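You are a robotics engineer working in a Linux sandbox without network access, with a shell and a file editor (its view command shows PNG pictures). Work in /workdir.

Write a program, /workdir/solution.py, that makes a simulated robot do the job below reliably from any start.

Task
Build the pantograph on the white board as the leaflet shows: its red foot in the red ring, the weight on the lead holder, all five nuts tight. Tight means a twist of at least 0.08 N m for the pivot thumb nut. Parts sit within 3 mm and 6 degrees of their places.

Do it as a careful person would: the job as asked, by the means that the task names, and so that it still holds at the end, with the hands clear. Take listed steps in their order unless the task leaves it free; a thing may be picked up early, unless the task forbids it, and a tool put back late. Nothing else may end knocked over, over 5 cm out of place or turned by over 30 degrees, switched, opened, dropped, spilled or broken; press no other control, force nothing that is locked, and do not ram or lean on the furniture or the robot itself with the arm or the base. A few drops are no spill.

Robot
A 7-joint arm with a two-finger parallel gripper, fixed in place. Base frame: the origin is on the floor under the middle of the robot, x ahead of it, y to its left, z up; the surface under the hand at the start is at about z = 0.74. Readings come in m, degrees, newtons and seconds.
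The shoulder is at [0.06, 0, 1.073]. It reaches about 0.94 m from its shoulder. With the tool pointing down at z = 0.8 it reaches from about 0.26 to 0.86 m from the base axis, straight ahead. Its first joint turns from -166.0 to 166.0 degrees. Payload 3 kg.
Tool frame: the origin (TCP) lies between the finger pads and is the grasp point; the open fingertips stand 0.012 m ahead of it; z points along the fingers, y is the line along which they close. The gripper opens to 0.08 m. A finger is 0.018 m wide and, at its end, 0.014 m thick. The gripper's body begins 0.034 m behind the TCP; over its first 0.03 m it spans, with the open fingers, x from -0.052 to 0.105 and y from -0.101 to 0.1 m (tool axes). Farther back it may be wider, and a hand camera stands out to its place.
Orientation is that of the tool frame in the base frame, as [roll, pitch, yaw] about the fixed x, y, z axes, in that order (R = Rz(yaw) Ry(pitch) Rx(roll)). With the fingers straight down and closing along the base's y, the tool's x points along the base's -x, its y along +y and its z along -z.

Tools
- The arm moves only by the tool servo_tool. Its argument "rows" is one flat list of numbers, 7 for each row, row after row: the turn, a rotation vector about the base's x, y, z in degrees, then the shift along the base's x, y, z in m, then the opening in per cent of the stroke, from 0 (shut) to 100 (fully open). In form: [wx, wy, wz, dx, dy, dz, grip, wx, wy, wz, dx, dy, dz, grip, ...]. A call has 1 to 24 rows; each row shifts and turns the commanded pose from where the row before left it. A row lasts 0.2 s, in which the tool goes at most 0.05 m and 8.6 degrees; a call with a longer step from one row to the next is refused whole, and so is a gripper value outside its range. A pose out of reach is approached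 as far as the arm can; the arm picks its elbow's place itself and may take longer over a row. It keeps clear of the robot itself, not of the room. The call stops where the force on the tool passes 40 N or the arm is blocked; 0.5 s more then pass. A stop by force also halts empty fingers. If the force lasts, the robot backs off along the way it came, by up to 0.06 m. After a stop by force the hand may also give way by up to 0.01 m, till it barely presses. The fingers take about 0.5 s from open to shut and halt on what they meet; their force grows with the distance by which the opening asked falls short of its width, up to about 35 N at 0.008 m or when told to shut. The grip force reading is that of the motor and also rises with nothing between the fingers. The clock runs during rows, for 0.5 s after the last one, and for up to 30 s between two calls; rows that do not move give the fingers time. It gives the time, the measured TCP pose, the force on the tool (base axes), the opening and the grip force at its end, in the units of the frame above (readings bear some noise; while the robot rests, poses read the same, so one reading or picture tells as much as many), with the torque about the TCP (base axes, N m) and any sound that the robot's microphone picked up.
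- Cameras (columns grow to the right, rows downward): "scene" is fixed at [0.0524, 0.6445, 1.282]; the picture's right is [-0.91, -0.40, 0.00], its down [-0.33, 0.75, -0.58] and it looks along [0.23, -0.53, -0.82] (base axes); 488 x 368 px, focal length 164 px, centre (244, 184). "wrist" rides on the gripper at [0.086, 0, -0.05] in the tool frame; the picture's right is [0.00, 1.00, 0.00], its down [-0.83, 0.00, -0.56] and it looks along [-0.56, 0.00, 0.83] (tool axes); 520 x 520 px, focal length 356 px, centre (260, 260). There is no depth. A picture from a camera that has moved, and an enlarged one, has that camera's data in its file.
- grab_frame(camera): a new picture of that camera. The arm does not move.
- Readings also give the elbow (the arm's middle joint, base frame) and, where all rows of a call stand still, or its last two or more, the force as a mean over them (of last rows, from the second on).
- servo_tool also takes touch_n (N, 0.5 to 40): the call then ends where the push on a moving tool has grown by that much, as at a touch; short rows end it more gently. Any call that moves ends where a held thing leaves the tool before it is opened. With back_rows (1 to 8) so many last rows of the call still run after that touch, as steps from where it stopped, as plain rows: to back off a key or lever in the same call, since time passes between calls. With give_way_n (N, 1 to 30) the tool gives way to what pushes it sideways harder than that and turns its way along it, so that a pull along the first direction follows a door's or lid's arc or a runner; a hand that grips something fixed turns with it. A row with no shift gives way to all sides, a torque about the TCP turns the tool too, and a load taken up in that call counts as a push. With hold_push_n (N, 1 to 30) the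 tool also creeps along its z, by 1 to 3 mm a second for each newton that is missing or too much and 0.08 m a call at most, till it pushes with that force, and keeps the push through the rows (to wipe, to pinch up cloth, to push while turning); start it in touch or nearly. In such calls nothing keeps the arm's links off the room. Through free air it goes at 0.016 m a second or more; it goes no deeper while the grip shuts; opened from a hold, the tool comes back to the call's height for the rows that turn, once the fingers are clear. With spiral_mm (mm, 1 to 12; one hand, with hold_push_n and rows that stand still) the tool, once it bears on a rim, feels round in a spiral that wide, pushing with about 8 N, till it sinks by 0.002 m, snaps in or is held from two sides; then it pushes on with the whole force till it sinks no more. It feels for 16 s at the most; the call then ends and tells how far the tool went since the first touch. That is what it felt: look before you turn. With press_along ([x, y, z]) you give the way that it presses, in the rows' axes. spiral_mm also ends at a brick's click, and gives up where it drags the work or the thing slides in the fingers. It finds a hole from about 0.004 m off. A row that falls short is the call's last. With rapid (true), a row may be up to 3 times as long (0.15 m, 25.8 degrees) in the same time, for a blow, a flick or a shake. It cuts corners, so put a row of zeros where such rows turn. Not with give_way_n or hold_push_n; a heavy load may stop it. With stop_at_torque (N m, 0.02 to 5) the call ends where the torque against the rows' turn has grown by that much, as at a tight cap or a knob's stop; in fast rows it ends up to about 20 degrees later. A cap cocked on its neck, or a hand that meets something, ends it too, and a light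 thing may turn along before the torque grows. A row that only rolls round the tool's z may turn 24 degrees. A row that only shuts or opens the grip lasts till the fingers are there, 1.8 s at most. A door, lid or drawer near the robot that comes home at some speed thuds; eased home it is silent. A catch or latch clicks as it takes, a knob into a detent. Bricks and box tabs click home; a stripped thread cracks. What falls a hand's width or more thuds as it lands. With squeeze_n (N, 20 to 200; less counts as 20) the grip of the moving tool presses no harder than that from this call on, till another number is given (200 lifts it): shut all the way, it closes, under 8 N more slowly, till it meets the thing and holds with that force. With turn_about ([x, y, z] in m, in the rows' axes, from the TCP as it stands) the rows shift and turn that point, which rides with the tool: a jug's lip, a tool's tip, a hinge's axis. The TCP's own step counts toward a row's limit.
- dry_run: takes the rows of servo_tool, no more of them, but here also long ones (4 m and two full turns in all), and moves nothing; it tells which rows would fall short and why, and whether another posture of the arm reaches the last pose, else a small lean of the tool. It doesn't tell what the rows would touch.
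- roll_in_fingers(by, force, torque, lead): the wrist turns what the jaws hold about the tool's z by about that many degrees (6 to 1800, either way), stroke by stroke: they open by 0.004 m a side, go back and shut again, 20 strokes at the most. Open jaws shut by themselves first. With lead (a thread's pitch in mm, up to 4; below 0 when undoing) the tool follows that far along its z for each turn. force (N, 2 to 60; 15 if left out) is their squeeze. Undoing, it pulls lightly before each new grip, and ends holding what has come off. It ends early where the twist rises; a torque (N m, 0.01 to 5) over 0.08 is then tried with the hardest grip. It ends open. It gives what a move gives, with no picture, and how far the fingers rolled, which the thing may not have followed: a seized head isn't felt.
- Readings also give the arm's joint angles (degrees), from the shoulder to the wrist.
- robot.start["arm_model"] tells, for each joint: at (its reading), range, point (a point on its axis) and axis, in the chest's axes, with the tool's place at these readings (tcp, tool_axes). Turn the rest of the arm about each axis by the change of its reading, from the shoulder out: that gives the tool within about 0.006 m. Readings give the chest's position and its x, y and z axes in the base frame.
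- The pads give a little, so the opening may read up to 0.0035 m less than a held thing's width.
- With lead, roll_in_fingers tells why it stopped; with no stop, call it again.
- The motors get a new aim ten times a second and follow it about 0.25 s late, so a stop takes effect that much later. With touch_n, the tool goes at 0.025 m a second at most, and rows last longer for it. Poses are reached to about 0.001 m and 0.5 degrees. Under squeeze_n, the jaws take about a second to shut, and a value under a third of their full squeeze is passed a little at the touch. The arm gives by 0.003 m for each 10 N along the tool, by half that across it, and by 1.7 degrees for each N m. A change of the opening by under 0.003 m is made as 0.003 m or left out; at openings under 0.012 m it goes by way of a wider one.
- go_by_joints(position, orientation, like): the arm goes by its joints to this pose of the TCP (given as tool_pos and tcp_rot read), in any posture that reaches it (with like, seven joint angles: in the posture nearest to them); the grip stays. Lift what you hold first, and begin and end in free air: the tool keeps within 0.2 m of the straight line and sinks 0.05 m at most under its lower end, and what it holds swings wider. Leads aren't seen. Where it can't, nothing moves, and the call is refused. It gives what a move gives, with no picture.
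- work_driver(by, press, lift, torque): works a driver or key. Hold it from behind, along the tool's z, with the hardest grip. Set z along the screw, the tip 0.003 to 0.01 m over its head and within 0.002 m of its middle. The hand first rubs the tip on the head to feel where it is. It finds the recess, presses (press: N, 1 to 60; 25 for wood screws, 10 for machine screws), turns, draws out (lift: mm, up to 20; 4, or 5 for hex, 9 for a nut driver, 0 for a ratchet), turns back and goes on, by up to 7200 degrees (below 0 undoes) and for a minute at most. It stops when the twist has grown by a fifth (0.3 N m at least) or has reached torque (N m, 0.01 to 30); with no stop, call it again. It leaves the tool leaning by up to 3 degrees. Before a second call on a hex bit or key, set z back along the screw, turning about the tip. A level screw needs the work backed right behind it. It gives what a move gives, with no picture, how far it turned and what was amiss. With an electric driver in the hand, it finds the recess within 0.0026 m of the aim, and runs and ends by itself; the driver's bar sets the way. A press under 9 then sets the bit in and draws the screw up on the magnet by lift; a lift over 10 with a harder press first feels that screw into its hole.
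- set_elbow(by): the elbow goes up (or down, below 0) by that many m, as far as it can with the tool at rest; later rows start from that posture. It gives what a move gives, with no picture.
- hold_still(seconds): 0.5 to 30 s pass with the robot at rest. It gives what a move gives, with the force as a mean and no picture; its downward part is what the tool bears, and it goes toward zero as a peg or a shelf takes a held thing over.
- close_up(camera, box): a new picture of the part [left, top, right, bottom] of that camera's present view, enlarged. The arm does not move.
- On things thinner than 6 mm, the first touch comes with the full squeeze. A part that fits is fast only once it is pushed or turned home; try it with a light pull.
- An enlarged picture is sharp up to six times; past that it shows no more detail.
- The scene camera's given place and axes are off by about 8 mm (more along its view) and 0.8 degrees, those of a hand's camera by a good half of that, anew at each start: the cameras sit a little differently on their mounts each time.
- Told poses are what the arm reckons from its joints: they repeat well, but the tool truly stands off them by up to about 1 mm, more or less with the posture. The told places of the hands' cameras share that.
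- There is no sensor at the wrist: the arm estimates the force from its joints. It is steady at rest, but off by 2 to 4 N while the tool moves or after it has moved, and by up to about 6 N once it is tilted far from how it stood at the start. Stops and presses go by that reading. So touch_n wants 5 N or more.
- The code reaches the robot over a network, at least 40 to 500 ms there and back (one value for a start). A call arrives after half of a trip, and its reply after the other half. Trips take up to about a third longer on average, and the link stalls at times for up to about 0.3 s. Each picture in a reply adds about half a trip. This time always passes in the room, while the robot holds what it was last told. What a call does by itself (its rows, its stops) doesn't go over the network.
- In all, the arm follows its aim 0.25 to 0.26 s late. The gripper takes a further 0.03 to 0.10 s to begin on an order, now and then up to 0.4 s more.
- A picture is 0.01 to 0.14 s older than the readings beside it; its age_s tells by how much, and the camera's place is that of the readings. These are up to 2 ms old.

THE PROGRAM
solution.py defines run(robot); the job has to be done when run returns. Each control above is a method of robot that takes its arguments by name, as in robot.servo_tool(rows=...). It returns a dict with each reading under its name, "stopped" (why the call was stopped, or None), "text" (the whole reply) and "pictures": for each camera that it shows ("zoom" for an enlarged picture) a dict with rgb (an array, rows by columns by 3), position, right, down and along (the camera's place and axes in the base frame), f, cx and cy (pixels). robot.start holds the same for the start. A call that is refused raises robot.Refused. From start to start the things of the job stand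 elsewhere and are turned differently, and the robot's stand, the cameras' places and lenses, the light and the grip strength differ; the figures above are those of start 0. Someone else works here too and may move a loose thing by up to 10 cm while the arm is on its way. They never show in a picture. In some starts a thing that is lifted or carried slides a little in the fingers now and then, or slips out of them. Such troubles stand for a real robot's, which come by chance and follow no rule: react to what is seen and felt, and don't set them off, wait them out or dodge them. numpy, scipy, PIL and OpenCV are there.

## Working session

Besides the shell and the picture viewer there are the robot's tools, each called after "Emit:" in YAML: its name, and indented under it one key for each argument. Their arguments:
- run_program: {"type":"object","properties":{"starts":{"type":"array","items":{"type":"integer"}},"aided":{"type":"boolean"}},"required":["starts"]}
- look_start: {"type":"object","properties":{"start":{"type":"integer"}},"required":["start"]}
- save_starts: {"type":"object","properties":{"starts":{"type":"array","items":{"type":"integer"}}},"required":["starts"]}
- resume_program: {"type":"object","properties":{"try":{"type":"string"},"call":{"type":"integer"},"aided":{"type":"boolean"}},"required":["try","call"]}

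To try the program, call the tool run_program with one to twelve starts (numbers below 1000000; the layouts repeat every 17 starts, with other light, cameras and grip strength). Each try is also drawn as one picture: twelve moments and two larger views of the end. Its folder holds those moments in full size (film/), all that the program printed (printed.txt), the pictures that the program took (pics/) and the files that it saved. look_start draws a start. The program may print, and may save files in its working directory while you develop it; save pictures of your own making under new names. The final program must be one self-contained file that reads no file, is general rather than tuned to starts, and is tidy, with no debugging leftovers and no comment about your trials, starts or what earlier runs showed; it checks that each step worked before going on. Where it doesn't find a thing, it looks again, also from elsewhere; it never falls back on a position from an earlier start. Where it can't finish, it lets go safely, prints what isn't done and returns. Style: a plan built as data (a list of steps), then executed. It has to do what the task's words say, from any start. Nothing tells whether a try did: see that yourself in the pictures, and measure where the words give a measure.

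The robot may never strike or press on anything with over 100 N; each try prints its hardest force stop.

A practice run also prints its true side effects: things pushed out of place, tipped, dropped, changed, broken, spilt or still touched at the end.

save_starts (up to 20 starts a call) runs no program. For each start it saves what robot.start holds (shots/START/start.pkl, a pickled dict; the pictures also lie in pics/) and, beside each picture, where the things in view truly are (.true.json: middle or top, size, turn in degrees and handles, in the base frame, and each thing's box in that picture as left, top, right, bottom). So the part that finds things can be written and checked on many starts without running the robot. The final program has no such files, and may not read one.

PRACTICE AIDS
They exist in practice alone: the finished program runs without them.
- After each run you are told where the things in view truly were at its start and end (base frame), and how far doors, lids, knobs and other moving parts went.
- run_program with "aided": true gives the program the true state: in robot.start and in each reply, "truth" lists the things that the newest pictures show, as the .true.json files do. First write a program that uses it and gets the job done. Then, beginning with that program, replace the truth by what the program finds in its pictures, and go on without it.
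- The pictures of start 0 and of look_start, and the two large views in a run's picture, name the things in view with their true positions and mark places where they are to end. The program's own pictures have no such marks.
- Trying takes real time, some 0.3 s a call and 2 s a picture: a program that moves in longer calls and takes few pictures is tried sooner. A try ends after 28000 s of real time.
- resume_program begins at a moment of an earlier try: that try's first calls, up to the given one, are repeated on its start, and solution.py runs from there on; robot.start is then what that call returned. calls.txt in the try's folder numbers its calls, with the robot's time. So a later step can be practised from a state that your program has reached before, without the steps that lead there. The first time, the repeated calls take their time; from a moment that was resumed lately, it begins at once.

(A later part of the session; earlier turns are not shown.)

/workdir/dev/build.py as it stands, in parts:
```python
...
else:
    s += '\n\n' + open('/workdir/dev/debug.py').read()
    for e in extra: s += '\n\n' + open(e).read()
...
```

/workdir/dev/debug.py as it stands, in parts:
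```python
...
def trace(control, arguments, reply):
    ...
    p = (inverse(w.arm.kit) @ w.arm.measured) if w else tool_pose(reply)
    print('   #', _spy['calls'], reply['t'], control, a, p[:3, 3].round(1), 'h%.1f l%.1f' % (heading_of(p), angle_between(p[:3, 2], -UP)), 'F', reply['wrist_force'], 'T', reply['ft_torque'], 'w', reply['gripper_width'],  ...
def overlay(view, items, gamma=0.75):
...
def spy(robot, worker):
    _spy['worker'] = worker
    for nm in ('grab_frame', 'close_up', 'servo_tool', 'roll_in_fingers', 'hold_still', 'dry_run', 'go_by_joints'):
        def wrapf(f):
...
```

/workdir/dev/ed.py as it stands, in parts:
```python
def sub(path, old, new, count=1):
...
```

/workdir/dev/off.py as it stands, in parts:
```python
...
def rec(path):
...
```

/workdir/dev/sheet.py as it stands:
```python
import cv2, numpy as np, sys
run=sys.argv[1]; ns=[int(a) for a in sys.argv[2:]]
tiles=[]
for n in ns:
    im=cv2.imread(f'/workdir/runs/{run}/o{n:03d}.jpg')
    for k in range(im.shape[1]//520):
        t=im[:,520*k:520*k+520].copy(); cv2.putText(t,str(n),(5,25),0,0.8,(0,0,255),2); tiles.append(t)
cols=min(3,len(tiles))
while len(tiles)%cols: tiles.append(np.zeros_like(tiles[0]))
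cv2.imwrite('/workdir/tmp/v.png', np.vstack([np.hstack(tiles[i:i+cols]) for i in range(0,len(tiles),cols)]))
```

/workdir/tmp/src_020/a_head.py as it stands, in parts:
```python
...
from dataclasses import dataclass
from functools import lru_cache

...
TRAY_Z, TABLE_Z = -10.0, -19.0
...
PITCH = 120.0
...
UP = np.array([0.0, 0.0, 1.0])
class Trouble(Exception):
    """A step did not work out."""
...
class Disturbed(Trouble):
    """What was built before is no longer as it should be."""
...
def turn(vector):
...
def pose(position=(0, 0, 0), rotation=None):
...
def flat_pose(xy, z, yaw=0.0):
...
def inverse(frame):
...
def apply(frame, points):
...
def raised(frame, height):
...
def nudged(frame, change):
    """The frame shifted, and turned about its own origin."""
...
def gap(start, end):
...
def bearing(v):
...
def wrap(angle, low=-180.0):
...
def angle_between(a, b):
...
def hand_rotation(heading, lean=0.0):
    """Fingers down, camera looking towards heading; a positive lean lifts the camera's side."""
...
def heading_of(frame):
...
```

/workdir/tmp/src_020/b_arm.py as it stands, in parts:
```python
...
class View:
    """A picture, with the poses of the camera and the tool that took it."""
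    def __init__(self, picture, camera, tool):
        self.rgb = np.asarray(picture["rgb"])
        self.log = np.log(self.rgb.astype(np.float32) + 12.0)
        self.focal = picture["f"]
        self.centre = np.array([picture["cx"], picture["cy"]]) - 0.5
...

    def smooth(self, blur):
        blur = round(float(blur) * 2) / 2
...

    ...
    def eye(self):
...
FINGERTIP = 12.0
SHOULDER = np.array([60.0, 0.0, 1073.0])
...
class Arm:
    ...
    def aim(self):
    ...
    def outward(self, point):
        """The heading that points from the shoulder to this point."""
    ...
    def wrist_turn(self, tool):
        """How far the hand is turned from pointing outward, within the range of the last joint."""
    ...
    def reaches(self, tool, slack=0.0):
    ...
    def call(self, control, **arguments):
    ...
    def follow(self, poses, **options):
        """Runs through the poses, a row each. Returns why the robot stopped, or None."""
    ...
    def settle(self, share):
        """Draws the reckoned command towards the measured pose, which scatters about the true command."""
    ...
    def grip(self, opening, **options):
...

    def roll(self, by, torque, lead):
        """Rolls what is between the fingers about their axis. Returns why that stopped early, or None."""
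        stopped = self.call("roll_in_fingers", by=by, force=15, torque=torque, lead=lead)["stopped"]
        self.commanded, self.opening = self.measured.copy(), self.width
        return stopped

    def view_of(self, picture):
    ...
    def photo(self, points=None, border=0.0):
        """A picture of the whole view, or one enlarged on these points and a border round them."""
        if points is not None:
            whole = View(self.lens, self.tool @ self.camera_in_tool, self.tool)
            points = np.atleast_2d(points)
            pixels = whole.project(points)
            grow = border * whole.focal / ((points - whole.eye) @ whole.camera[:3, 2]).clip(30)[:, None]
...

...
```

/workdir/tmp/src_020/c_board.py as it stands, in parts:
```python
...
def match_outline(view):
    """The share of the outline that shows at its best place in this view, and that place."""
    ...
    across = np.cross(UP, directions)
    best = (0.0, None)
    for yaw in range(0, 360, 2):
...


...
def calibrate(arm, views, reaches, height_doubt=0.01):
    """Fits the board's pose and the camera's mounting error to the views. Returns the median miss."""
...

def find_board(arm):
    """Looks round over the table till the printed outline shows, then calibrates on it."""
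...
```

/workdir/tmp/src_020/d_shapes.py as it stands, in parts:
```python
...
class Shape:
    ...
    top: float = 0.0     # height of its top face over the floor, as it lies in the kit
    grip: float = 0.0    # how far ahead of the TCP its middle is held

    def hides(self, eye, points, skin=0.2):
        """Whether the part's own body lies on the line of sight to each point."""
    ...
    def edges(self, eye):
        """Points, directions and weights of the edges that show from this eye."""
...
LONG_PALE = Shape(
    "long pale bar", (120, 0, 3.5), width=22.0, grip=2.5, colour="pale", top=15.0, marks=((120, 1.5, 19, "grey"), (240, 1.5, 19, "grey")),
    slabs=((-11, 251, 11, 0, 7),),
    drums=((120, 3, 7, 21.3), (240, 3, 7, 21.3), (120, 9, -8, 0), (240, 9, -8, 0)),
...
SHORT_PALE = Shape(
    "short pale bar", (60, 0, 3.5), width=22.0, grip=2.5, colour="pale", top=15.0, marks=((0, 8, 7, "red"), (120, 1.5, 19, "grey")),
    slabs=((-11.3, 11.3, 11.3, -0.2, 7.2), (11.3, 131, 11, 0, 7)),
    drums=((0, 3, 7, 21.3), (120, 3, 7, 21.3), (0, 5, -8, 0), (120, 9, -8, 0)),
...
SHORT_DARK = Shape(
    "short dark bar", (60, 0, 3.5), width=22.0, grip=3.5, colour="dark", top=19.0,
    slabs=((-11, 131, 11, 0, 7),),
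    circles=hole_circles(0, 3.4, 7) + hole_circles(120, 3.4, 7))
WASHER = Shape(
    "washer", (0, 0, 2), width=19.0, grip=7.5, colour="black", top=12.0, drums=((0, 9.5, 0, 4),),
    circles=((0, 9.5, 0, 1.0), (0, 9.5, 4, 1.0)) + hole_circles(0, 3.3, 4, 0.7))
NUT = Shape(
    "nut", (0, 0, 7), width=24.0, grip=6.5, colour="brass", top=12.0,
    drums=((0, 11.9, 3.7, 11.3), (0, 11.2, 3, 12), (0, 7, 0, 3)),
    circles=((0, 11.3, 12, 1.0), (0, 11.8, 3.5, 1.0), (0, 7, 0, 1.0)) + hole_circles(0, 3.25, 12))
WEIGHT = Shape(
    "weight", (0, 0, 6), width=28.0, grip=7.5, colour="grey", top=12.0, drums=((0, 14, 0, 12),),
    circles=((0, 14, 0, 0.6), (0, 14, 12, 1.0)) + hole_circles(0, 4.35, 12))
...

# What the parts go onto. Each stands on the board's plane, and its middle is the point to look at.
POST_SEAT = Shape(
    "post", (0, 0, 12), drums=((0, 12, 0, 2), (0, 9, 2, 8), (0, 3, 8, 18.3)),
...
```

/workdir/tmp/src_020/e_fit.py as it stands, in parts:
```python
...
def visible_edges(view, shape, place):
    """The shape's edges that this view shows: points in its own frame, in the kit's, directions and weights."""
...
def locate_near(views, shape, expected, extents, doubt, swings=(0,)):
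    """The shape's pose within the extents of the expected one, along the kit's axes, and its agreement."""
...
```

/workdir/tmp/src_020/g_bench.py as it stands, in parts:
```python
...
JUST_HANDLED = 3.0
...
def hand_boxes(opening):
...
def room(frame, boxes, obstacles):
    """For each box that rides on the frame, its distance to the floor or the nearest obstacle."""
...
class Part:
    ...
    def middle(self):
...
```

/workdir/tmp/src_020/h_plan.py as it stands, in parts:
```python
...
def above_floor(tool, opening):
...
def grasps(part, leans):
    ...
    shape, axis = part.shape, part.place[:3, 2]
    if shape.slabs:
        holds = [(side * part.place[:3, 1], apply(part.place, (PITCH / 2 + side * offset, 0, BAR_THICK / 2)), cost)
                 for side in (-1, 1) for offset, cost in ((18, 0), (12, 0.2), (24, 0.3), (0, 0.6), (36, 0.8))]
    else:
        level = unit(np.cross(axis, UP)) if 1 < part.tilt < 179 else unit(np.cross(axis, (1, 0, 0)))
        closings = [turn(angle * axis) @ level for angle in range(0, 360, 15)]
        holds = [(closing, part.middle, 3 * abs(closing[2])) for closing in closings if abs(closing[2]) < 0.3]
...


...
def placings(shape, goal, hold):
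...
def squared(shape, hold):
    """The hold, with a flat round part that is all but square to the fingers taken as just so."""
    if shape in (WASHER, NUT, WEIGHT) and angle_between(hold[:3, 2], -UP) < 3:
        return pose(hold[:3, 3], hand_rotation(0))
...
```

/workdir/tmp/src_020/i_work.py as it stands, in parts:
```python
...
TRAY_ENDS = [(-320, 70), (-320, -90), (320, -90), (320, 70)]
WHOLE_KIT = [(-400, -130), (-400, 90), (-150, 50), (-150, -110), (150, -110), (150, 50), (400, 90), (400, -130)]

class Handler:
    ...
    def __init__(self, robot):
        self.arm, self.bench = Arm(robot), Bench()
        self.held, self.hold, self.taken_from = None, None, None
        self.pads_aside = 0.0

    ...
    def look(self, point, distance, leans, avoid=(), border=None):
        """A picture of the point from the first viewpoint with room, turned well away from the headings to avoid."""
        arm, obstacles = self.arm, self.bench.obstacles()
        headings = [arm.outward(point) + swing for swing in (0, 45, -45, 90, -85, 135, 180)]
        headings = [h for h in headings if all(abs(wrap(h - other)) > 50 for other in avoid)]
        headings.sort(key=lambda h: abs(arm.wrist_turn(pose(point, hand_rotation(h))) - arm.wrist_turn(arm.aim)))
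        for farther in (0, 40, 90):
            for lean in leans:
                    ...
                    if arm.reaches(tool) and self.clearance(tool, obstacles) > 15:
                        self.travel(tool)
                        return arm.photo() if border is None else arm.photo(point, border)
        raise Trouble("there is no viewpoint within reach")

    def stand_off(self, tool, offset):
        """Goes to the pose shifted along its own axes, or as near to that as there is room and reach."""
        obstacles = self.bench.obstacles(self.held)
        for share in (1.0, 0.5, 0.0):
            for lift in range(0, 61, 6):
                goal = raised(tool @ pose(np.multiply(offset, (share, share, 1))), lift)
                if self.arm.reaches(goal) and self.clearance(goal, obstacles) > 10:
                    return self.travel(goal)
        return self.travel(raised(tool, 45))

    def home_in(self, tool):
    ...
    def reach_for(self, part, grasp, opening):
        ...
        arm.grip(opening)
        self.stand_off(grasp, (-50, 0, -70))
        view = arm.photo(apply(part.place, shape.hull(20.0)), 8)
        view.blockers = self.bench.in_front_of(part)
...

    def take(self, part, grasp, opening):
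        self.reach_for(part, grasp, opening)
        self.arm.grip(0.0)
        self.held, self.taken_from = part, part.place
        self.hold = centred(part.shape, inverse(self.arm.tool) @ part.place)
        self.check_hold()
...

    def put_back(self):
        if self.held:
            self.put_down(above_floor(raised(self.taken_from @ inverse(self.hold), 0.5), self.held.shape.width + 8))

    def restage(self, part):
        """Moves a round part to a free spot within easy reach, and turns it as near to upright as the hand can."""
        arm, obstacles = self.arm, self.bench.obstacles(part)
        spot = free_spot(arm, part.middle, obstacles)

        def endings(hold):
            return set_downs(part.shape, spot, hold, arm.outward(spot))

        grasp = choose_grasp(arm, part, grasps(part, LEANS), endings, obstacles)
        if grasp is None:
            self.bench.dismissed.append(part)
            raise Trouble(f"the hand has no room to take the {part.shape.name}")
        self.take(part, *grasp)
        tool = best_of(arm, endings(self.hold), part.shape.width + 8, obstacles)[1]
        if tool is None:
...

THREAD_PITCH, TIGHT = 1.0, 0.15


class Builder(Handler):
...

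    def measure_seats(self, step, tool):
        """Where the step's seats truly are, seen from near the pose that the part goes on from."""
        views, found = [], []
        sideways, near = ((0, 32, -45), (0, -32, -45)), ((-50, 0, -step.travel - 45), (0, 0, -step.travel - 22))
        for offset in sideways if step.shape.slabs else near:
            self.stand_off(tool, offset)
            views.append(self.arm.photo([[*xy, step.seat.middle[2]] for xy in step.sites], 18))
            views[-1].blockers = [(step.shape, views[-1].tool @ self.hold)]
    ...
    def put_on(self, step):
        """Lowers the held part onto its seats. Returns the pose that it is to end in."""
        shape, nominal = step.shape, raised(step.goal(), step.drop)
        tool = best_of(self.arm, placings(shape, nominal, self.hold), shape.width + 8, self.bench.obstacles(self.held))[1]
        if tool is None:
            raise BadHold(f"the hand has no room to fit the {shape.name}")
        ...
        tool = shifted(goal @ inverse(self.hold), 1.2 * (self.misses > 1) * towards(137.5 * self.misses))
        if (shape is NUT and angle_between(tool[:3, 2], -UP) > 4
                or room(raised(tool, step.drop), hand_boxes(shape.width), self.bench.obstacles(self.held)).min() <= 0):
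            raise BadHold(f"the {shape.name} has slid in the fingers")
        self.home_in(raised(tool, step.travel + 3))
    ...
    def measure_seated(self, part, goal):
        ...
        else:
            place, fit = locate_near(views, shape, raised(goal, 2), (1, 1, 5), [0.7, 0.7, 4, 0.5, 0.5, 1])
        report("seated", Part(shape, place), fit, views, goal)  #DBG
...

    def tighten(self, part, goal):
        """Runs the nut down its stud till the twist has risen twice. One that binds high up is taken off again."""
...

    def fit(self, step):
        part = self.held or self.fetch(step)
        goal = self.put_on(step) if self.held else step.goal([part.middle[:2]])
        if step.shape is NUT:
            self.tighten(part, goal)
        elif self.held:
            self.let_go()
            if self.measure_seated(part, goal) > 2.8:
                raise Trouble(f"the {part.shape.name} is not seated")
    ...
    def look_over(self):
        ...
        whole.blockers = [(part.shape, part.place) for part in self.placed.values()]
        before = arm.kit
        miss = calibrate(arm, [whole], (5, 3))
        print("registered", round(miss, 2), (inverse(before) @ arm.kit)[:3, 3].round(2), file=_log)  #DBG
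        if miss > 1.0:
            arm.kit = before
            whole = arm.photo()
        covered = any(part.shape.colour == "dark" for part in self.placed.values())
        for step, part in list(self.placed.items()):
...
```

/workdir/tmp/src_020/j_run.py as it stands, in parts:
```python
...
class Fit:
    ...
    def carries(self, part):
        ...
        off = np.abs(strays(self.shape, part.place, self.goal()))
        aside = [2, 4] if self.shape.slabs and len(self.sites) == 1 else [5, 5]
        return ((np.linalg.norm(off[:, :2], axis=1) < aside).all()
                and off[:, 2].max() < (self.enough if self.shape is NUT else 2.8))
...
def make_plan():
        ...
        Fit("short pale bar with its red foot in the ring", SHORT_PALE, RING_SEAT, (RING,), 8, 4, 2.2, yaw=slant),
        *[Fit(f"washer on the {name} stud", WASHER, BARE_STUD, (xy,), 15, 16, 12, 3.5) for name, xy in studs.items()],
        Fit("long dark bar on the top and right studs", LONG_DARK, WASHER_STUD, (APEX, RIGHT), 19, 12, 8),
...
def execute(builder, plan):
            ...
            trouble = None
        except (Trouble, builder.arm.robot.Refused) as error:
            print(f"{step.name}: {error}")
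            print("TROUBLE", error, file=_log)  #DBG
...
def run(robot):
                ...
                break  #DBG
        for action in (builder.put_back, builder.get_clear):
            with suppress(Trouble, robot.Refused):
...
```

```bash
cd /workdir && cat runs/024_start38/solution.py | tail -30; cut -c1-200 runs/024_start38/printed.txt | head -30; grep -h '^rolled' runs/020_start{35,36,45}/trace.txt | awk '{print $2,$3,$4,$NF}' | tr '\n' ';'; grep -h 'seated nut' runs/020_start35/trace.txt | cut -c1-200 | head -12
```

```text
import numpy as np
def show(tag, r):
    print(tag, r['t'], r['tool_pos'], r['tcp_rot'], r['joint angles'], r['elbow'][2], (r.get('stopped') or '')[:80])
def run(robot):
    r = robot.start
    show('start', r)
    def reset(r):
        p = r['tool_pos']; az = np.degrees(np.arctan2(p[1], p[0]-0.06))
        try:
            r = robot.go_by_joints(position=p, orientation=r['tcp_rot'], like=[az, 20, 0, 110, 0, 60, r['joint angles'][6]])
            show('joints', r); print(r['text'][-200:].replace('\n', ' | '))
        except robot.Refused as e:
            print('refused', e)
        return r
    r = reset(r)
    r = robot.servo_tool(rows=[0,0,0,-0.03,0.02,0.015,100]*6); show('moved', r)
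    r = reset(r)
    r = robot.servo_tool(rows=[0,0,0,0.02,0,-0.025,100]*6); show('moved', r)
    for by in (-0.03, 0.2, -0.06, 0.2, 0.2):
        r = robot.set_elbow(by=by); show(f'elbow {by}', r)
    t = [robot.hold_still(seconds=0.5)['ft_torque'][2] for _ in range(8)]
    print(t)
    t = [robot.grab_frame(camera='wrist').get('ft_torque') for _ in range(3)]
    print(t)
start 238.6 [0.6548, 0.1624, 0.9914] [179.7, -28.4, -121.0] [158.7, -46.6, -119.7, 83.2, -48.7, 101.3, -16.0] 1.2601 
joints 243.9 [0.6549, 0.1625, 0.9916] [179.8, -28.5, -121.1] [32.2, 30.9, -14.5, 86.3, -10.6, 85.9, -37.7] 1.303 
 0.1 | joint angles: [32.2, 30.9, -14.5, 86.3, -10.6, 85.9, -37.7] | elbow: [0.266, 0.1058, 1.303] | chest position: [-0.0001, -0.0001, 1.073] | chest axes: [[1.0, 0.0, 0.0], [0.0, 1.0, 0.0], [0.0, 0.
moved 246.0 [0.4746, 0.2827, 1.0814] [-179.9, -28.4, -121.2] [44.4, 8.4, -6.5, 104.1, -8.9, 94.2, -19.5] 1.3743 
joints 247.1 [0.4747, 0.2832, 1.0812] [179.8, -28.4, -121.0] [50.2, 8.7, -12.6, 104.0, -8.1, 94.1, -20.4] 1.373 
oint angles: [50.2, 8.7, -12.6, 104.0, -8.1, 94.1, -20.4] | elbow: [0.155, 0.0863, 1.373] | chest position: [-0.0001, -0.0001, 1.073] | chest axes: [[1.0, -0.0001, 0.0], [0.0001, 1.0, 0.0], [0.0, 0.0,
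moved 249.3 [0.5945, 0.2826, 0.9311] [-179.9, -28.4, -121.2] [42.2, 34.3, -12.8, 89.2, -6.2, 82.3, -26.7] 1.2891 
elbow -0.03 251.1 [0.5944, 0.2826, 0.9309] [-179.9, -28.3, -121.1] [69.1, 44.7, -48.6, 88.9, 15.8, 83.7, -41.0] 1.2589 
elbow 0.2 252.7 [0.5948, 0.2821, 0.9313] [-179.8, -28.4, -121.2] [52.8, 36.4, -26.2, 89.3, 0.9, 82.0, -31.4] 1.283 
elbow -0.06 254.6 [0.5942, 0.283, 0.9311] [180.0, -28.3, -121.1] [77.8, 54.9, -63.5, 88.0, 28.8, 87.8, -49.0] 1.225 
elbow 0.2 256.8 [0.5949, 0.2823, 0.9312] [-179.8, -28.4, -121.2] [41.2, 34.2, -11.6, 89.2, -7.0, 82.3, -26.2] 1.2889 
elbow 0.2 257.9 [0.5948, 0.2824, 0.9311] [-179.8, -28.3, -121.2] [41.3, 34.2, -11.6, 89.2, -6.9, 82.3, -26.3] 1.2889 
[-0.02, 0.0, -0.02, -0.01, 0.0, 0.0, -0.01, -0.01]
[None, None, None]
1800 0.15 False 1.49;720 0.15 True 0.52;360 0.15 True 0.52;1800 0.15 False 1.84;720 0.15 True 0.73;360 0.15 True 0.64;1800 0.15 False 2.2;720 0.15 True 1.03;360 0.15 True 0.96;1800 0.15 False 1.99;720 0.15 True 0.83;360 0.15 True 0.93;1800 0.15 False 1.75;720 0.15 True 0.63;360 0.15 True 0.9;1800 0.15 False 2.64;720 0.15 True 0.91;360 0.15 True 1.07;1800 0.15 False 2.66;720 0.15 True 0.76;360 0.15 True 0.79;1800 0.15 False 2.3;720 0.15 True 1.1;360 0.15 True 1.05;1800 0.15 False 2.26;720 0.15 True 1.01;360 0.15 True 1.13;1800 0.15 False 2.64;720 0.15 True 1.16;360 0.15 True 1.32;1800 0.15 False 2.51;720 0.15 True 0.95;360 0.15 True 0.62;1800 0.15 False 2.56;720 0.15 True 0.62;360 0.15 True 0.7;1800 0.15 False 2.32;720 0.15 True 0.56;360 0.15 True 0.28;1800 0.15 False 2.77;720 0.15 True 0.74;360 0.15 True 0.99;1800 0.15 False 2.49;720 0.15 True 0.9;360 0.15 True 0.89;101 seated nut fit 0.94 at [-153.7  -74.9   16.5] yaw 0.00 tilt 0.7 d [ 0.99 -0.39  1.48] [0.46 0.46 0.  ] ERR [ 0.8  0.  -0.4] tilt 0 turn 40.0
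102 seated nut fit 0.93 at [-154.   -75.2   15.5] yaw 0.00 tilt 0.4 d [ 0.22 -0.16  0.52] [-0.4  -0.05  0.  ] ERR [ 0.5 -0.1  0.7] tilt 0 turn -86.0
103 seated nut fit 0.93 at [-154.2  -75.3   15.5] yaw 0.00 tilt 0.4 d [-0.2  -0.13  0.52] [-0.4  -0.01  0.  ] ERR [ 0.3 -0.2  0.7] tilt 0 turn -86.0
112 seated nut fit 0.94 at [-75.8  15.2  27.8] yaw 0.00 tilt 0.5 d [0.38 0.11 1.84] [ 0.38  0.37 -0.  ] ERR [ 0.8 -0.9  0. ] tilt 0 turn 112.0
113 seated nut fit 0.91 at [-75.8  15.   26.7] yaw 0.00 tilt 0.7 d [-0.86  0.33  0.73] [-0.43 -0.6   0.  ] ERR [-0.3  0.1  0.9] tilt 0 turn -103.0
114 seated nut fit 0.91 at [-75.7  15.2  26.6] yaw 0.00 tilt 0.7 d [-1.13  0.96  0.64] [-0.44 -0.6  -0.  ] ERR [-0.2 -0.8  0.8] tilt 0 turn -103.0
120 seated nut fit 0.91 at [  4.1 104.2  28.2] yaw 0.00 tilt 0.6 d [-0.38  0.13  2.2 ] [0.23 0.57 0.  ] ERR [0.8 0.1 0.4] tilt 0 turn -88.0
121 seated nut fit 0.90 at [  3.3 104.4  27. ] yaw 0.00 tilt 1.0 d [-3.08  1.23  1.03] [-0.45 -0.89 -0.  ] ERR [ 0.8 -0.6  1.2] tilt 0 turn 47.0
122 seated nut fit 0.90 at [  3.1 104.9  27. ] yaw 0.00 tilt 1.0 d [-3.35  1.59  0.96] [-0.42 -0.94  0.  ] ERR [ 1.6 -1.1  1.1] tilt 0 turn 47.0
128 seated nut fit 0.94 at [81.4 12.9 28. ] yaw 0.00 tilt 0.9 d [ 0.4  -0.14  1.99] [0.78 0.35 0.  ] ERR [ 1.  -0.3  0.2] tilt 0 turn -52.0
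129 seated nut fit 0.96 at [81.7 12.3 26.8] yaw -0.00 tilt 0.1 d [-0.61  0.51  0.83] [-0.05  0.13 -0.  ] ERR [ 0.3 -0.8  1. ] tilt 0 turn 102.0
130 seated nut fit 0.96 at [81.9 11.9 26.9] yaw 0.00 tilt 0.3 d [-0.34  0.38  0.93] [0.04 0.32 0.  ] ERR [ 0.5 -0.2  1.1] tilt 1 turn 102.0
```

```bash
cd /workdir && cat dev/ed.py && PYTHONPATH=dev python3 - <<'EOF'
from ed import sub
sub('a_head.py', 'from functools import lru_cache', 'from functools import cached_property, lru_cache')
sub('b_arm.py', '''        self.log = np.log(self.rgb.astype(np.float32) + 12.0)
''', '')
sub('b_arm.py', '''    def smooth(self, blur):''', '''    @cached_property
    def log(self):
        return np.log(self.rgb.astype(np.float32) + 12.0)

    def smooth(self, blur):''')
sub('b_arm.py', '''    def roll(self, by, torque, lead):
        """Rolls what is between the fingers about their axis. Returns why that stopped early, or None."""
        stopped = self.call("roll_in_fingers", by=by, force=15, torque=torque, lead=lead)["stopped"]
        self.commanded, self.opening = self.measured.copy(), self.width
        return stopped
''', '''    def wind(self, to, opening, push=0.0, step=22.0, **options):
        """Sets the fingers, sinks by the push and rolls about the vertical to this turn of the wrist."""
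        start, self.opening = self.aim, opening
        sweep = to - self.wrist_turn(start)
        return self.follow([start] + [nudged(start, pose(-push * UP, turn(angle * UP)))
                                      for angle in np.linspace(0, sweep, int(abs(sweep) / step) + 2)], **options)

    def unscrew(self, pitch):
        self.call("roll_in_fingers", by=-1800, force=15, torque=0.3, lead=-pitch)
        self.commanded, self.opening = self.measured.copy(), self.width

    @property
    def swivel(self):
        """How far the upper arm is rolled out of its usual posture."""
        return abs(self.reply["joint angles"][2])

    def lift_elbow(self):
        if self.swivel > 30:
            self.call("set_elbow", by=0.2)
            self.settle(0.3)

    def untwist(self):
        """Goes by the joints to the usual posture for the tool's present pose."""
        position = self.reply["tool_pos"]
        like = [bearing(1000 * np.array(position) - SHOULDER), 20, 0, 110, 0, 60, self.reply["joint angles"][6]]
        with suppress(self.robot.Refused):
            self.call("go_by_joints", position=position, orientation=self.reply["tcp_rot"], like=like)
            self.settle(1.0)

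    def foresee(self, tool):
        """A stand-in view that tells what the camera would have in sight with the tool there."""
        view = View(self.lens, tool @ self.camera_in_tool, tool)
        view.opening = self.width
        return view
''')
sub('b_arm.py', '''            whole = View(self.lens, self.tool @ self.camera_in_tool, self.tool)
            points = np.atleast_2d(points)
''', '''            whole, points = self.foresee(self.tool), np.atleast_2d(points)
''')
sub('d_shapes.py', '''    "long pale bar", (120, 0, 3.5), width=22.0, grip=2.5, colour="pale", top=15.0, marks=((120, 1.5, 19, "grey"), (240, 1.5, 19, "grey")),
''', '''    "long pale bar", (120, 0, 3.5), width=22.0, grip=4.0, colour="pale", top=15.0,
    marks=((120, 1.5, 19, "grey"), (240, 1.5, 19, "grey")),
''')
sub('d_shapes.py', '''    "short pale bar", (60, 0, 3.5), width=22.0, grip=2.5, colour="pale", top=15.0, marks=((0, 8, 7, "red"), (120, 1.5, 19, "grey")),
''', '''    "short pale bar", (60, 0, 3.5), width=22.0, grip=4.0, colour="pale", top=15.0,
    marks=((0, 8, 7, "red"), (120, 1.5, 19, "grey")),
''')
sub('d_shapes.py', '''
# What the parts go onto.''', '''DISCS = (WASHER, NUT, WEIGHT)

# What the parts go onto.''')
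sub('h_plan.py', 'if shape in (WASHER, NUT, WEIGHT) and angle_between', 'if shape in DISCS and angle_between')
sub('h_plan.py', '''    if shape.slabs:
        turns = [np.eye(4)] + [flat_pose((PITCH, 0), 0, 180)] * (shape is SHORT_DARK)
    else:
''', '''    if shape.slabs:
        turns = [np.eye(4)] + [flat_pose((PITCH, 0), 0, 180)] * (shape is SHORT_DARK)
    elif angle_between(hold[:3, 2], -UP) > shape.most_lean:
        turns = []
    else:
''')
sub('d_shapes.py', '''    grip: float = 0.0    # how far ahead of the TCP its middle is held
''', '''    grip: float = 0.0    # how far ahead of the TCP its middle is held
    most_lean: float = 180.0  # of the hand, while it puts the part on
''')
sub('d_shapes.py', '''"washer", (0, 0, 2), width=19.0, grip=7.5, colour="black", top=12.0, drums=((0, 9.5, 0, 4),),
''', '''"washer", (0, 0, 2), width=19.0, grip=7.5, most_lean=35.0, colour="black", top=12.0, drums=((0, 9.5, 0, 4),),
''')
sub('d_shapes.py', '''width=24.0, grip=6.5, colour="brass"''', '''width=24.0, grip=6.5, most_lean=4.0, colour="brass"''')
sub('d_shapes.py', '''width=28.0, grip=7.5, colour="grey"''', '''width=28.0, grip=7.5, most_lean=45.0, colour="grey"''')
EOF
grep -h 'in hand weight' runs/020_start{35,36,45}/trace.txt | cut -c1-170; grep -h 'hover\|lowered' runs/020_start35/trace.txt | tail -4;  grep -A12 'STEP weight' runs/020_start35/trace.txt | cut -c1-120 | tail -3; grep -A45 'STEP weight' runs/020_start35/trace.txt | grep touch_n | cut -c1-120
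```

```text
def sub(path, old, new, count=1):
    path = '/workdir/dev/src/' + path if '/' not in path else path
    s = open(path).read()
    assert old in s, (path, old)
    open(path, 'w').write(s.replace(old, new, count))
176 in hand weight fit 0.90 at [372.7 135.9   9.2] yaw 75.15 tilt 1.2 d [-1.53 -0.15 -1.07] [-0.49  0.99  0.  ] ERR [ 0.  -1.8  1.4] tilt 0
178 in hand weight fit 0.95 at [153.4 -74.6  91.4] yaw 119.89 tilt 0.5 d [ 1.96  0.38 -0.45] [ 0.24  0.36 -0.  ] ERR [ 0.3 -1.   0.6] tilt 1
169 in hand weight fit 0.93 at [357.8   5.    9.2] yaw 90.21 tilt 0.6 d [0.05 0.76 0.16] [-0.19  0.5   0.  ] ERR [-1.  -0.2  1.3] tilt 0
171 in hand weight fit 0.88 at [153.5 -74.7  91.5] yaw 135.23 tilt 0.7 d [ 0.11  0.03 -0.05] [-0.14  0.54  0.  ] ERR [-0.4 -0.4  0.6] tilt 0
177 in hand weight fit 0.94 at [318.4  53.8   8. ] yaw 120.08 tilt 0.2 d [ 0.29  1.32 -0.86] [-0.11 -0.06 -0.  ] ERR [-1.5  0.7  1.4] tilt 0
179 in hand weight fit 0.89 at [155.7 -74.4  92.5] yaw 119.92 tilt 0.2 d [-0.02  0.01  0.  ] [ 0.03  0.04 -0.  ] ERR [-1.7 -0.3  0.9] tilt 1
hover miss [-0.28  0.64 40.07] [0.13 0.01 0.23]
lowered 1.87
hover miss [ 0.18  0.42 25.34] [0.06 0.12 0.05]
lowered 1.0
   # 683 1702.3 servo_tool {'rows': 5, 'touch_n': 8} [372.7 137.3   5.6] h75.0 l27.1 F [-0.1, -0.3, 2.8] T [-0.02, 0.15,
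   # 684 1703.6 servo_tool {'rows': 1} [373.  137.3   5.6] h75.0 l27.2 F [1.0, 0.4, 2.6] T [-0.05, 0.28, 0.07] w 0.0256 
   # 685 1705.3 servo_tool {'rows': 3} [372.1 137.1  23.8] h75.0 l27.2 F [-0.5, -0.8, -0.1] T [0.05, -0.13, 0.22] w 0.02
   # 683 1702.3 servo_tool {'rows': 5, 'touch_n': 8} [372.7 137.3   5.6] h75.0 l27.1 F [-0.1, -0.3, 2.8] T [-0.02, 0.15,
   # 694 1717.4 servo_tool {'rows': 9, 'touch_n': 6} [155.4 -76.3  75.4] h-239.9 l28.5 F [-0.5, -0.2, 2.8] T [-0.07, 0.2
```

```bash
cd /workdir && PYTHONPATH=dev python3 - <<'EOF'
from ed import sub
f='i_work.py'
sub(f, '''        self.held, self.hold, self.taken_from = None, None, None
''', '''        self.held, self.hold, self.taken_from, self.taken_with = None, None, None, None
''')
sub(f, '''        arm, obstacles = self.arm, self.bench.obstacles()
        headings =''', '''        arm, obstacles = self.arm, self.bench.obstacles()
        if arm.swivel > 80:
            self.travel(pose((0, -60, 300), hand_rotation(arm.outward((0, -60)))))
            arm.untwist()
        headings =''')
sub(f, '''                        self.travel(tool)
                        return arm.photo()''', '''                        self.travel(tool)
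                        arm.lift_elbow()
                        return arm.photo()''')
sub(f, '''    def stand_off(self, tool, offset):
        """Goes to the pose shifted along its own axes, or as near to that as there is room and reach."""
        obstacles = self.bench.obstacles(self.held)
        for share in (1.0, 0.5, 0.0):
            for lift in range(0, 61, 6):
                goal = raised(tool @ pose(np.multiply(offset, (share, share, 1))), lift)
                if self.arm.reaches(goal) and self.clearance(goal, obstacles) > 10:
                    return self.travel(goal)
        return self.travel(raised(tool, 45))
''', '''    def standing_off(self, tool, offset, obstacles):
        """The pose shifted along its own axes, or as near to that as there is room and reach."""
        for share in (1.0, 0.5, 0.0):
            for lift in range(0, 61, 6):
                goal = raised(tool @ pose(np.multiply(offset, (share, share, 1))), lift)
                if self.arm.reaches(goal) and self.clearance(goal, obstacles) > 10:
                    return goal
        return raised(tool, 45)
''')
sub(f, '''        self.stand_off(grasp, (-50, 0, -70))
''', '''        self.travel(self.standing_off(grasp, (-50, 0, -70), self.bench.obstacles()))
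        arm.lift_elbow()
''')
sub(f, '''        self.arm.grip(0.0)
        self.held, self.taken_from = part, part.place
''', '''        self.arm.grip(0.0, squeeze_n=FULL_SQUEEZE)
        self.held, self.taken_from, self.taken_with = part, part.place, self.arm.tool
''')
sub(f, '''WHOLE_KIT = [''', '''FULL_SQUEEZE, LIGHT_SQUEEZE = 200, 25
WHOLE_KIT = [''')
sub(f, '''    def put_back(self):
        if self.held:
            self.put_down(above_floor(raised(self.taken_from @ inverse(self.hold), 0.5), self.held.shape.width + 8))
''', '''    def put_back(self):
        """Puts down what is held: a small part on a free spot, any other where it was taken."""
        if not self.held:
            return
        shape, obstacles = self.held.shape, self.bench.obstacles(self.held)
        if shape in DISCS:
            spot = free_spot(self.arm, self.arm.tool[:3, 3], obstacles)
            options = set_downs(shape, spot, self.hold, self.arm.outward(spot))
        else:
            options = [(above_floor(raised(self.taken_from @ inverse(self.hold), 0.5), shape.width + 8), 0.0)]
        tool = best_of(self.arm, options, shape.width + 8, obstacles)[1]
        self.put_down(self.taken_with if tool is None else tool)

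    def put_down_here(self):
        if self.held:
            self.lower(raised(self.arm.aim, TABLE_Z - self.arm.aim[2, 3]), 6)
            self.let_go()
''')
sub(f, '''THREAD_PITCH, TIGHT = 1.0, 0.15
''', '''THREAD_PITCH, TIGHT = 1.0, 0.15
STROKE_FROM, STROKE_TO = 190.0, -85.0
''')
sub(f, '''    def measure_seats(self, step, tool):
        """Where the step's seats truly are, seen from near the pose that the part goes on from."""
        views, found = [], []
        sideways, near = ((0, 32, -45), (0, -32, -45)), ((-50, 0, -step.travel - 45), (0, 0, -step.travel - 22))
        for offset in sideways if step.shape.slabs else near:
            self.stand_off(tool, offset)
            views.append(''', '''    def seat_viewpoints(self, step, tool):
        """Two poses near this one from which the step's seats show past the fingers and the held part."""
        obstacles = self.bench.obstacles(self.held)
        if not step.shape.slabs:
            return [self.standing_off(tool, (x, 0, z - step.travel), obstacles) for x, z in ((-50, -45), (0, -22))]

        def merit(there):
            view = self.arm.foresee(there)
            view.blockers = [(step.shape, there @ self.hold)]
            places = [flat_pose(xy, 0) for xy in step.sites]
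            shares = [len(visible_edges(view, step.seat, place)[0])
                      / len(step.seat.edges(apply(inverse(place), view.eye))[0]) for place in places]
            return min(shares) + np.mean(shares) - np.linalg.norm(gap(tool, there)[0]) / 300

        return [max((self.standing_off(tool, (x, side * y, -45), obstacles) for x in (0, -30, 30) for y in (32, 46, 60)),
                    key=merit) for side in (1, -1)]

    def measure_seats(self, step, tool):
        """Where the step's seats truly are, seen from near the pose that the part goes on from."""
        views, found = [], []
        for viewpoint in self.seat_viewpoints(step, tool):
            self.travel(viewpoint)
            if not views:
                self.arm.lift_elbow()
            views.append(''')
sub(f, '''        shape, nominal = step.shape, raised(step.goal(), step.drop)
        tool = best_of(self.arm, placings(shape, nominal, self.hold), shape.width + 8, self.bench.obstacles(self.held))[1]
''', '''        shape, obstacles = step.shape, self.bench.obstacles(self.held)
        nominal = raised(step.goal(), step.enough / 2)
        options = placings(shape, nominal, self.hold)
        if shape is NUT:
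            options = [(tool, abs(self.arm.wrist_turn(tool) - 130) / 30) for tool, _ in options]
        tool = best_of(self.arm, options, shape.width + 8, obstacles)[1]
''')
sub(f, '''        if (shape is NUT and angle_between(tool[:3, 2], -UP) > 4
                or room(raised(tool, step.drop), hand_boxes(shape.width), self.bench.obstacles(self.held)).min() <= 0):
''', '''        if (angle_between(tool[:3, 2], -UP) > shape.most_lean + 0.5
                or room(raised(tool, step.enough / 2), hand_boxes(shape.width), obstacles).min() <= 0):
''')
sub(f, '''locate_near(views, shape, raised(goal, 2), (1, 1, 5), [0.7, 0.7, 4, 0.5, 0.5, 1])''',
       '''locate_near(views, shape, raised(goal, 2), (2.5, 2.5, 5), [1.2, 1.2, 4, 0.5, 0.5, 1])''')
s=open('dev/src/'+f).read()
a=s.index('    def tighten(self, part, goal):'); b=s.index('    def fit(self, step):')
s=s[:a]+'''    def start_thread(self):
        """Turns the held nut about its own axis while it bears lightly on the stud."""
        arm, part = self.arm, self.held
        start, nut = arm.aim, (arm.aim @ self.hold)[:3, 3]
        arm.follow([pose(nut - (0.6 + THREAD_PITCH * angle / 360) * UP, turn(-angle * UP)) @ pose(-nut) @ start
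                    for angle in np.arange(0, arm.wrist_turn(start) - STROKE_TO, 7.5)], squeeze_n=LIGHT_SQUEEZE)
        self.check_hold()
        part.place, part.score, self.held = arm.tool @ self.hold, JUST_HANDLED, None

    def straddle(self, nut, home):
        """Opens, winds the wrist back and centres the fingers on the nut. Returns how far it stands over its home."""
        arm = self.arm
        arm.wind(STROKE_FROM, NUT.width + 11)
        height = self.measure_seated(nut, flat_pose(nut.middle, home))
        if height == np.inf:
            raise Disturbed("the nut is not seen on its stud")
        tool = pose([*nut.middle[:2], home + FINGERTIP + 3], hand_rotation(heading_of(arm.aim)))
        if np.linalg.norm(gap(arm.tool, tool)[0]) > 0.5 or angle_between(arm.tool[:3, 2], -UP) > 0.6:
            self.home_in(tool)
        return height

    def feel_twist(self):
        """Rolls on a little with the nut in the fingers. Returns the twist that opening them takes off the wrist."""
        arm = self.arm
        arm.wind(arm.wrist_turn(arm.aim) - 16, 0.0, step=4.0)
        loaded = arm.reply["ft_torque"][2]
        arm.grip(NUT.width + 11)
        return loaded - arm.reply["ft_torque"][2]

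    def tighten(self, nut, home):
        """Runs the nut down its stud till it is felt to be tight. One that stays high up is taken off again."""
        arm, twists = self.arm, []
        for stroke in range(22):
            height = self.straddle(nut, home)
            print("stroke", stroke, round(height, 2), np.round(twists, 2), file=_log)  #DBG
            firm = len(twists) >= 3 and np.mean(twists[-3:]) > TIGHT
            if firm and height < 2.4:
                return self.rise(45)
            if firm or (stroke > 12 and height > 2.4):
                break
            stopped = arm.wind(STROKE_TO, 0.0, 0.8, squeeze_n=LIGHT_SQUEEZE, stop_at_torque=TIGHT)
            if abs(arm.width - NUT.width) > 4.5 or "torque" not in (stopped or "torque"):
                arm.grip(arm.width + 4)
                self.rise(30)
                raise Disturbed("the fingers lost the nut")
            twists = twists + [self.feel_twist()] if stopped or height < 1.4 else []
        for _ in range(3):
            arm.unscrew(THREAD_PITCH)
            if abs(arm.width - NUT.width) < 4.5:
                arm.opening = 0.0
                self.held, self.hold = nut, pose((0, 0, arm.tool[2, 3] - home - 4.5), hand_rotation(0))
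                self.rise(18, 6.0)
                self.look_in_hand()
                break
        raise Disturbed("the nut did not run down its thread")

'''+s[b:]
open('dev/src/'+f,'w').write(s)
sub(f, '''        if step.shape is NUT:
            self.tighten(part, goal)
''', '''        if step.shape is NUT:
            if self.held:
                self.start_thread()
            self.tighten(part, step.height)
''')
sub(f, '''        before = arm.kit
        miss = calibrate(arm, [whole], (5, 3))
        print("registered", round(miss, 2), (inverse(before) @ arm.kit)[:3, 3].round(2), file=_log)  #DBG
        if miss > 1.0:
            arm.kit = before
            whole = arm.photo()
''', '''        before = arm.kit
        if not follow_board(arm, whole):
            raise Trouble("the board's outline is not seen")
        print("registered", (inverse(before) @ arm.kit)[:3, 3].round(2), file=_log)  #DBG
''')
sub(f, '''        self.arm.grip(0.0)
        self.arm.grip(grasp[1])
''', '''        for opening in [*np.linspace(grasp[1], part.shape.width + 0.5, 6)[1:], grasp[1]]:
            self.arm.grip(opening)
''')
sub('c_board.py', '''def find_board(arm):''', '''def follow_board(arm, view):
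    """Sets the kit's frame anew on the outline in this view, should the board have slid. Tells whether it fits."""
    before = arm.kit
    if calibrate(arm, [view], (5, 3)) < 1.0:
        return True
    arm.kit = arm.kit @ match_outline(view)[1]
    if calibrate(arm, [view], (8, 5, 3)) < 1.0:
        return True
    arm.kit = before
    return False


def find_board(arm):''')
sub('c_board.py', 'best = (0.0, None)', 'best = (0.0, np.eye(4))')
sub('j_run.py', '15, 16, 12, 3.5)', '15, 16, 12, 5.0)')
sub('j_run.py', '''        aside = [2, 4] if self.shape.slabs and len(self.sites) == 1 else [5, 5]
''', '''        aside = [2, 4] if self.shape.slabs and len(self.sites) == 1 else 8 if self.shape is NUT else 5
''')
sub('j_run.py', '''        except (Trouble, builder.arm.robot.Refused) as error:
''', '''        except (Trouble, ValueError, builder.arm.robot.Refused) as error:
            import traceback; isinstance(error, ValueError) and traceback.print_exc()  #DBG
''')
sub('j_run.py', '(builder.put_back, builder.get_clear)', '(builder.put_back, builder.put_down_here, builder.get_clear)')
sub('/workdir/dev/debug.py', "'dry_run', 'go_by_joints')", "'dry_run', 'go_by_joints', 'set_elbow')")
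sub('/workdir/dev/debug.py', "'q7', reply['joint angles'][6]", "'q', *[round(reply['joint angles'][k]) for k in (0, 2, 6)]")
EOF
grep -h registered runs/020_start{35,36,45}/trace.txt; python3 dev/build.py --lib && cat > tmp/t.py <<'EOF'
import sys; sys.path.insert(0,'/workdir/dev')
from off import *
import glob
for f in sorted(glob.glob('runs/020_start38/r01[0-4].pkl')):
    R=rec(f); print(f,R['tag'],R['shape'],round(R['fit'],2),R['place'][:3,3].round(1), len(R['V']))
    for t in R['truth']:
        if 'pale' in t['name']: print('   ',t['name'],apply(inverse(R['kit']),1000*np.array(t['centre'])).round(1),wrap(t['yaw']-bearing(R['kit'][:3,0])),t.get('tilt'), [k for k in t])
EOF
python3 tmp/t.py
```

```text
registered 0.18 [ 0.33  0.45 -0.  ]
registered 0.18 [-0.17 -0.06 -0.  ]
registered 0.12 [ 0.46 -0.47  0.  ]
registered 0.18 [-1.16  1.3  -0.  ]
registered 0.2 [0.21 0.07 0.  ]
registered 0.11 [-0.13 -0.05  0.  ]
registered 0.19 [ 0.68  0.36 -0.  ]
registered 0.31 [-0.36 -0.03 -0.  ]
registered 0.12 [ 0.56  0.06 -0.  ]
registered 0.12 [0.09 0.03 0.  ]
registered 0.14 [-0.2  -0.23  0.  ]
registered 0.14 [-0.31  0.63 -0.  ]
registered 0.16 [ 0.1  -0.06 -0.  ]
registered 0.1 [ 0.38  0.92 -0.  ]
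registered 0.13 [ 0.07 -0.25 -0.  ]
registered 0.13 [-0.14 -0.14 -0.  ]
registered 0.05 [ 0.1  -1.09 -0.  ]
registered 0.12 [ 0.14  0.43 -0.  ]
registered 0.07 [-0.06 -0.57 -0.  ]
runs/020_start38/r010.pkl in hand short pale bar 0.84 [-289.3  -40.4   17. ] 1
    long pale bar [-77.8  16.1  14.9] 50.148261065050576 0 ['name', 'centre', 'size', 'yaw', 'tilt', 'foot_top_z']
    short pale bar [-308.7  -98.3   22.9] -108.85173893494942 1 ['name', 'centre', 'size', 'yaw', 'tilt', 'foot_top_z']
runs/020_start38/r011.pkl inspect short pale bar 0.34 [-163.9  -71.6    8.4] 2
    long pale bar [-77.8  16.1  14.9] 50.148261065050576 0 ['name', 'centre', 'size', 'yaw', 'tilt', 'foot_top_z']
    short pale bar [-216.8 -108.    17.9] -148.85173893494942 12 ['name', 'centre', 'size', 'yaw', 'tilt', 'foot_top_z']
runs/020_start38/r012.pkl inspect short pale bar 0.41 [-164.3  -73.6   11.7] 2
    long pale bar [-77.8  16.1  14.9] 50.148261065050576 0 ['name', 'centre', 'size', 'yaw', 'tilt', 'foot_top_z']
    short pale bar [-216.8 -108.    17.9] -148.85173893494942 12 ['name', 'centre', 'size', 'yaw', 'tilt', 'foot_top_z']
runs/020_start38/r013.pkl review long pale bar 0.71 [-154.6  -74.2    8.1] 1
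    long pale bar [-78.9  15.8  14.9] 50.1672375054828 0 ['name', 'centre', 'size', 'yaw', 'tilt', 'foot_top_z']
    short pale bar [-217.8 -108.3   17.9] -148.83276249451717 12 ['name', 'centre', 'size', 'yaw', 'tilt', 'foot_top_z']
runs/020_start38/r014.pkl review long pale bar 0.77 [-154.8  -74.3    8. ] 1
    long pale bar [-78.7  15.4  14.9] 50.24139062107656 0 ['name', 'centre', 'size', 'yaw', 'tilt', 'foot_top_z']
    short pale bar [-217.5 -108.9   17.9] -148.75860937892344 12 ['name', 'centre', 'size', 'yaw', 'tilt', 'foot_top_z']
```

```bash
cd /workdir && python3 dev/sheet.py 020_start38 11 12
```

```text
(no output)
```

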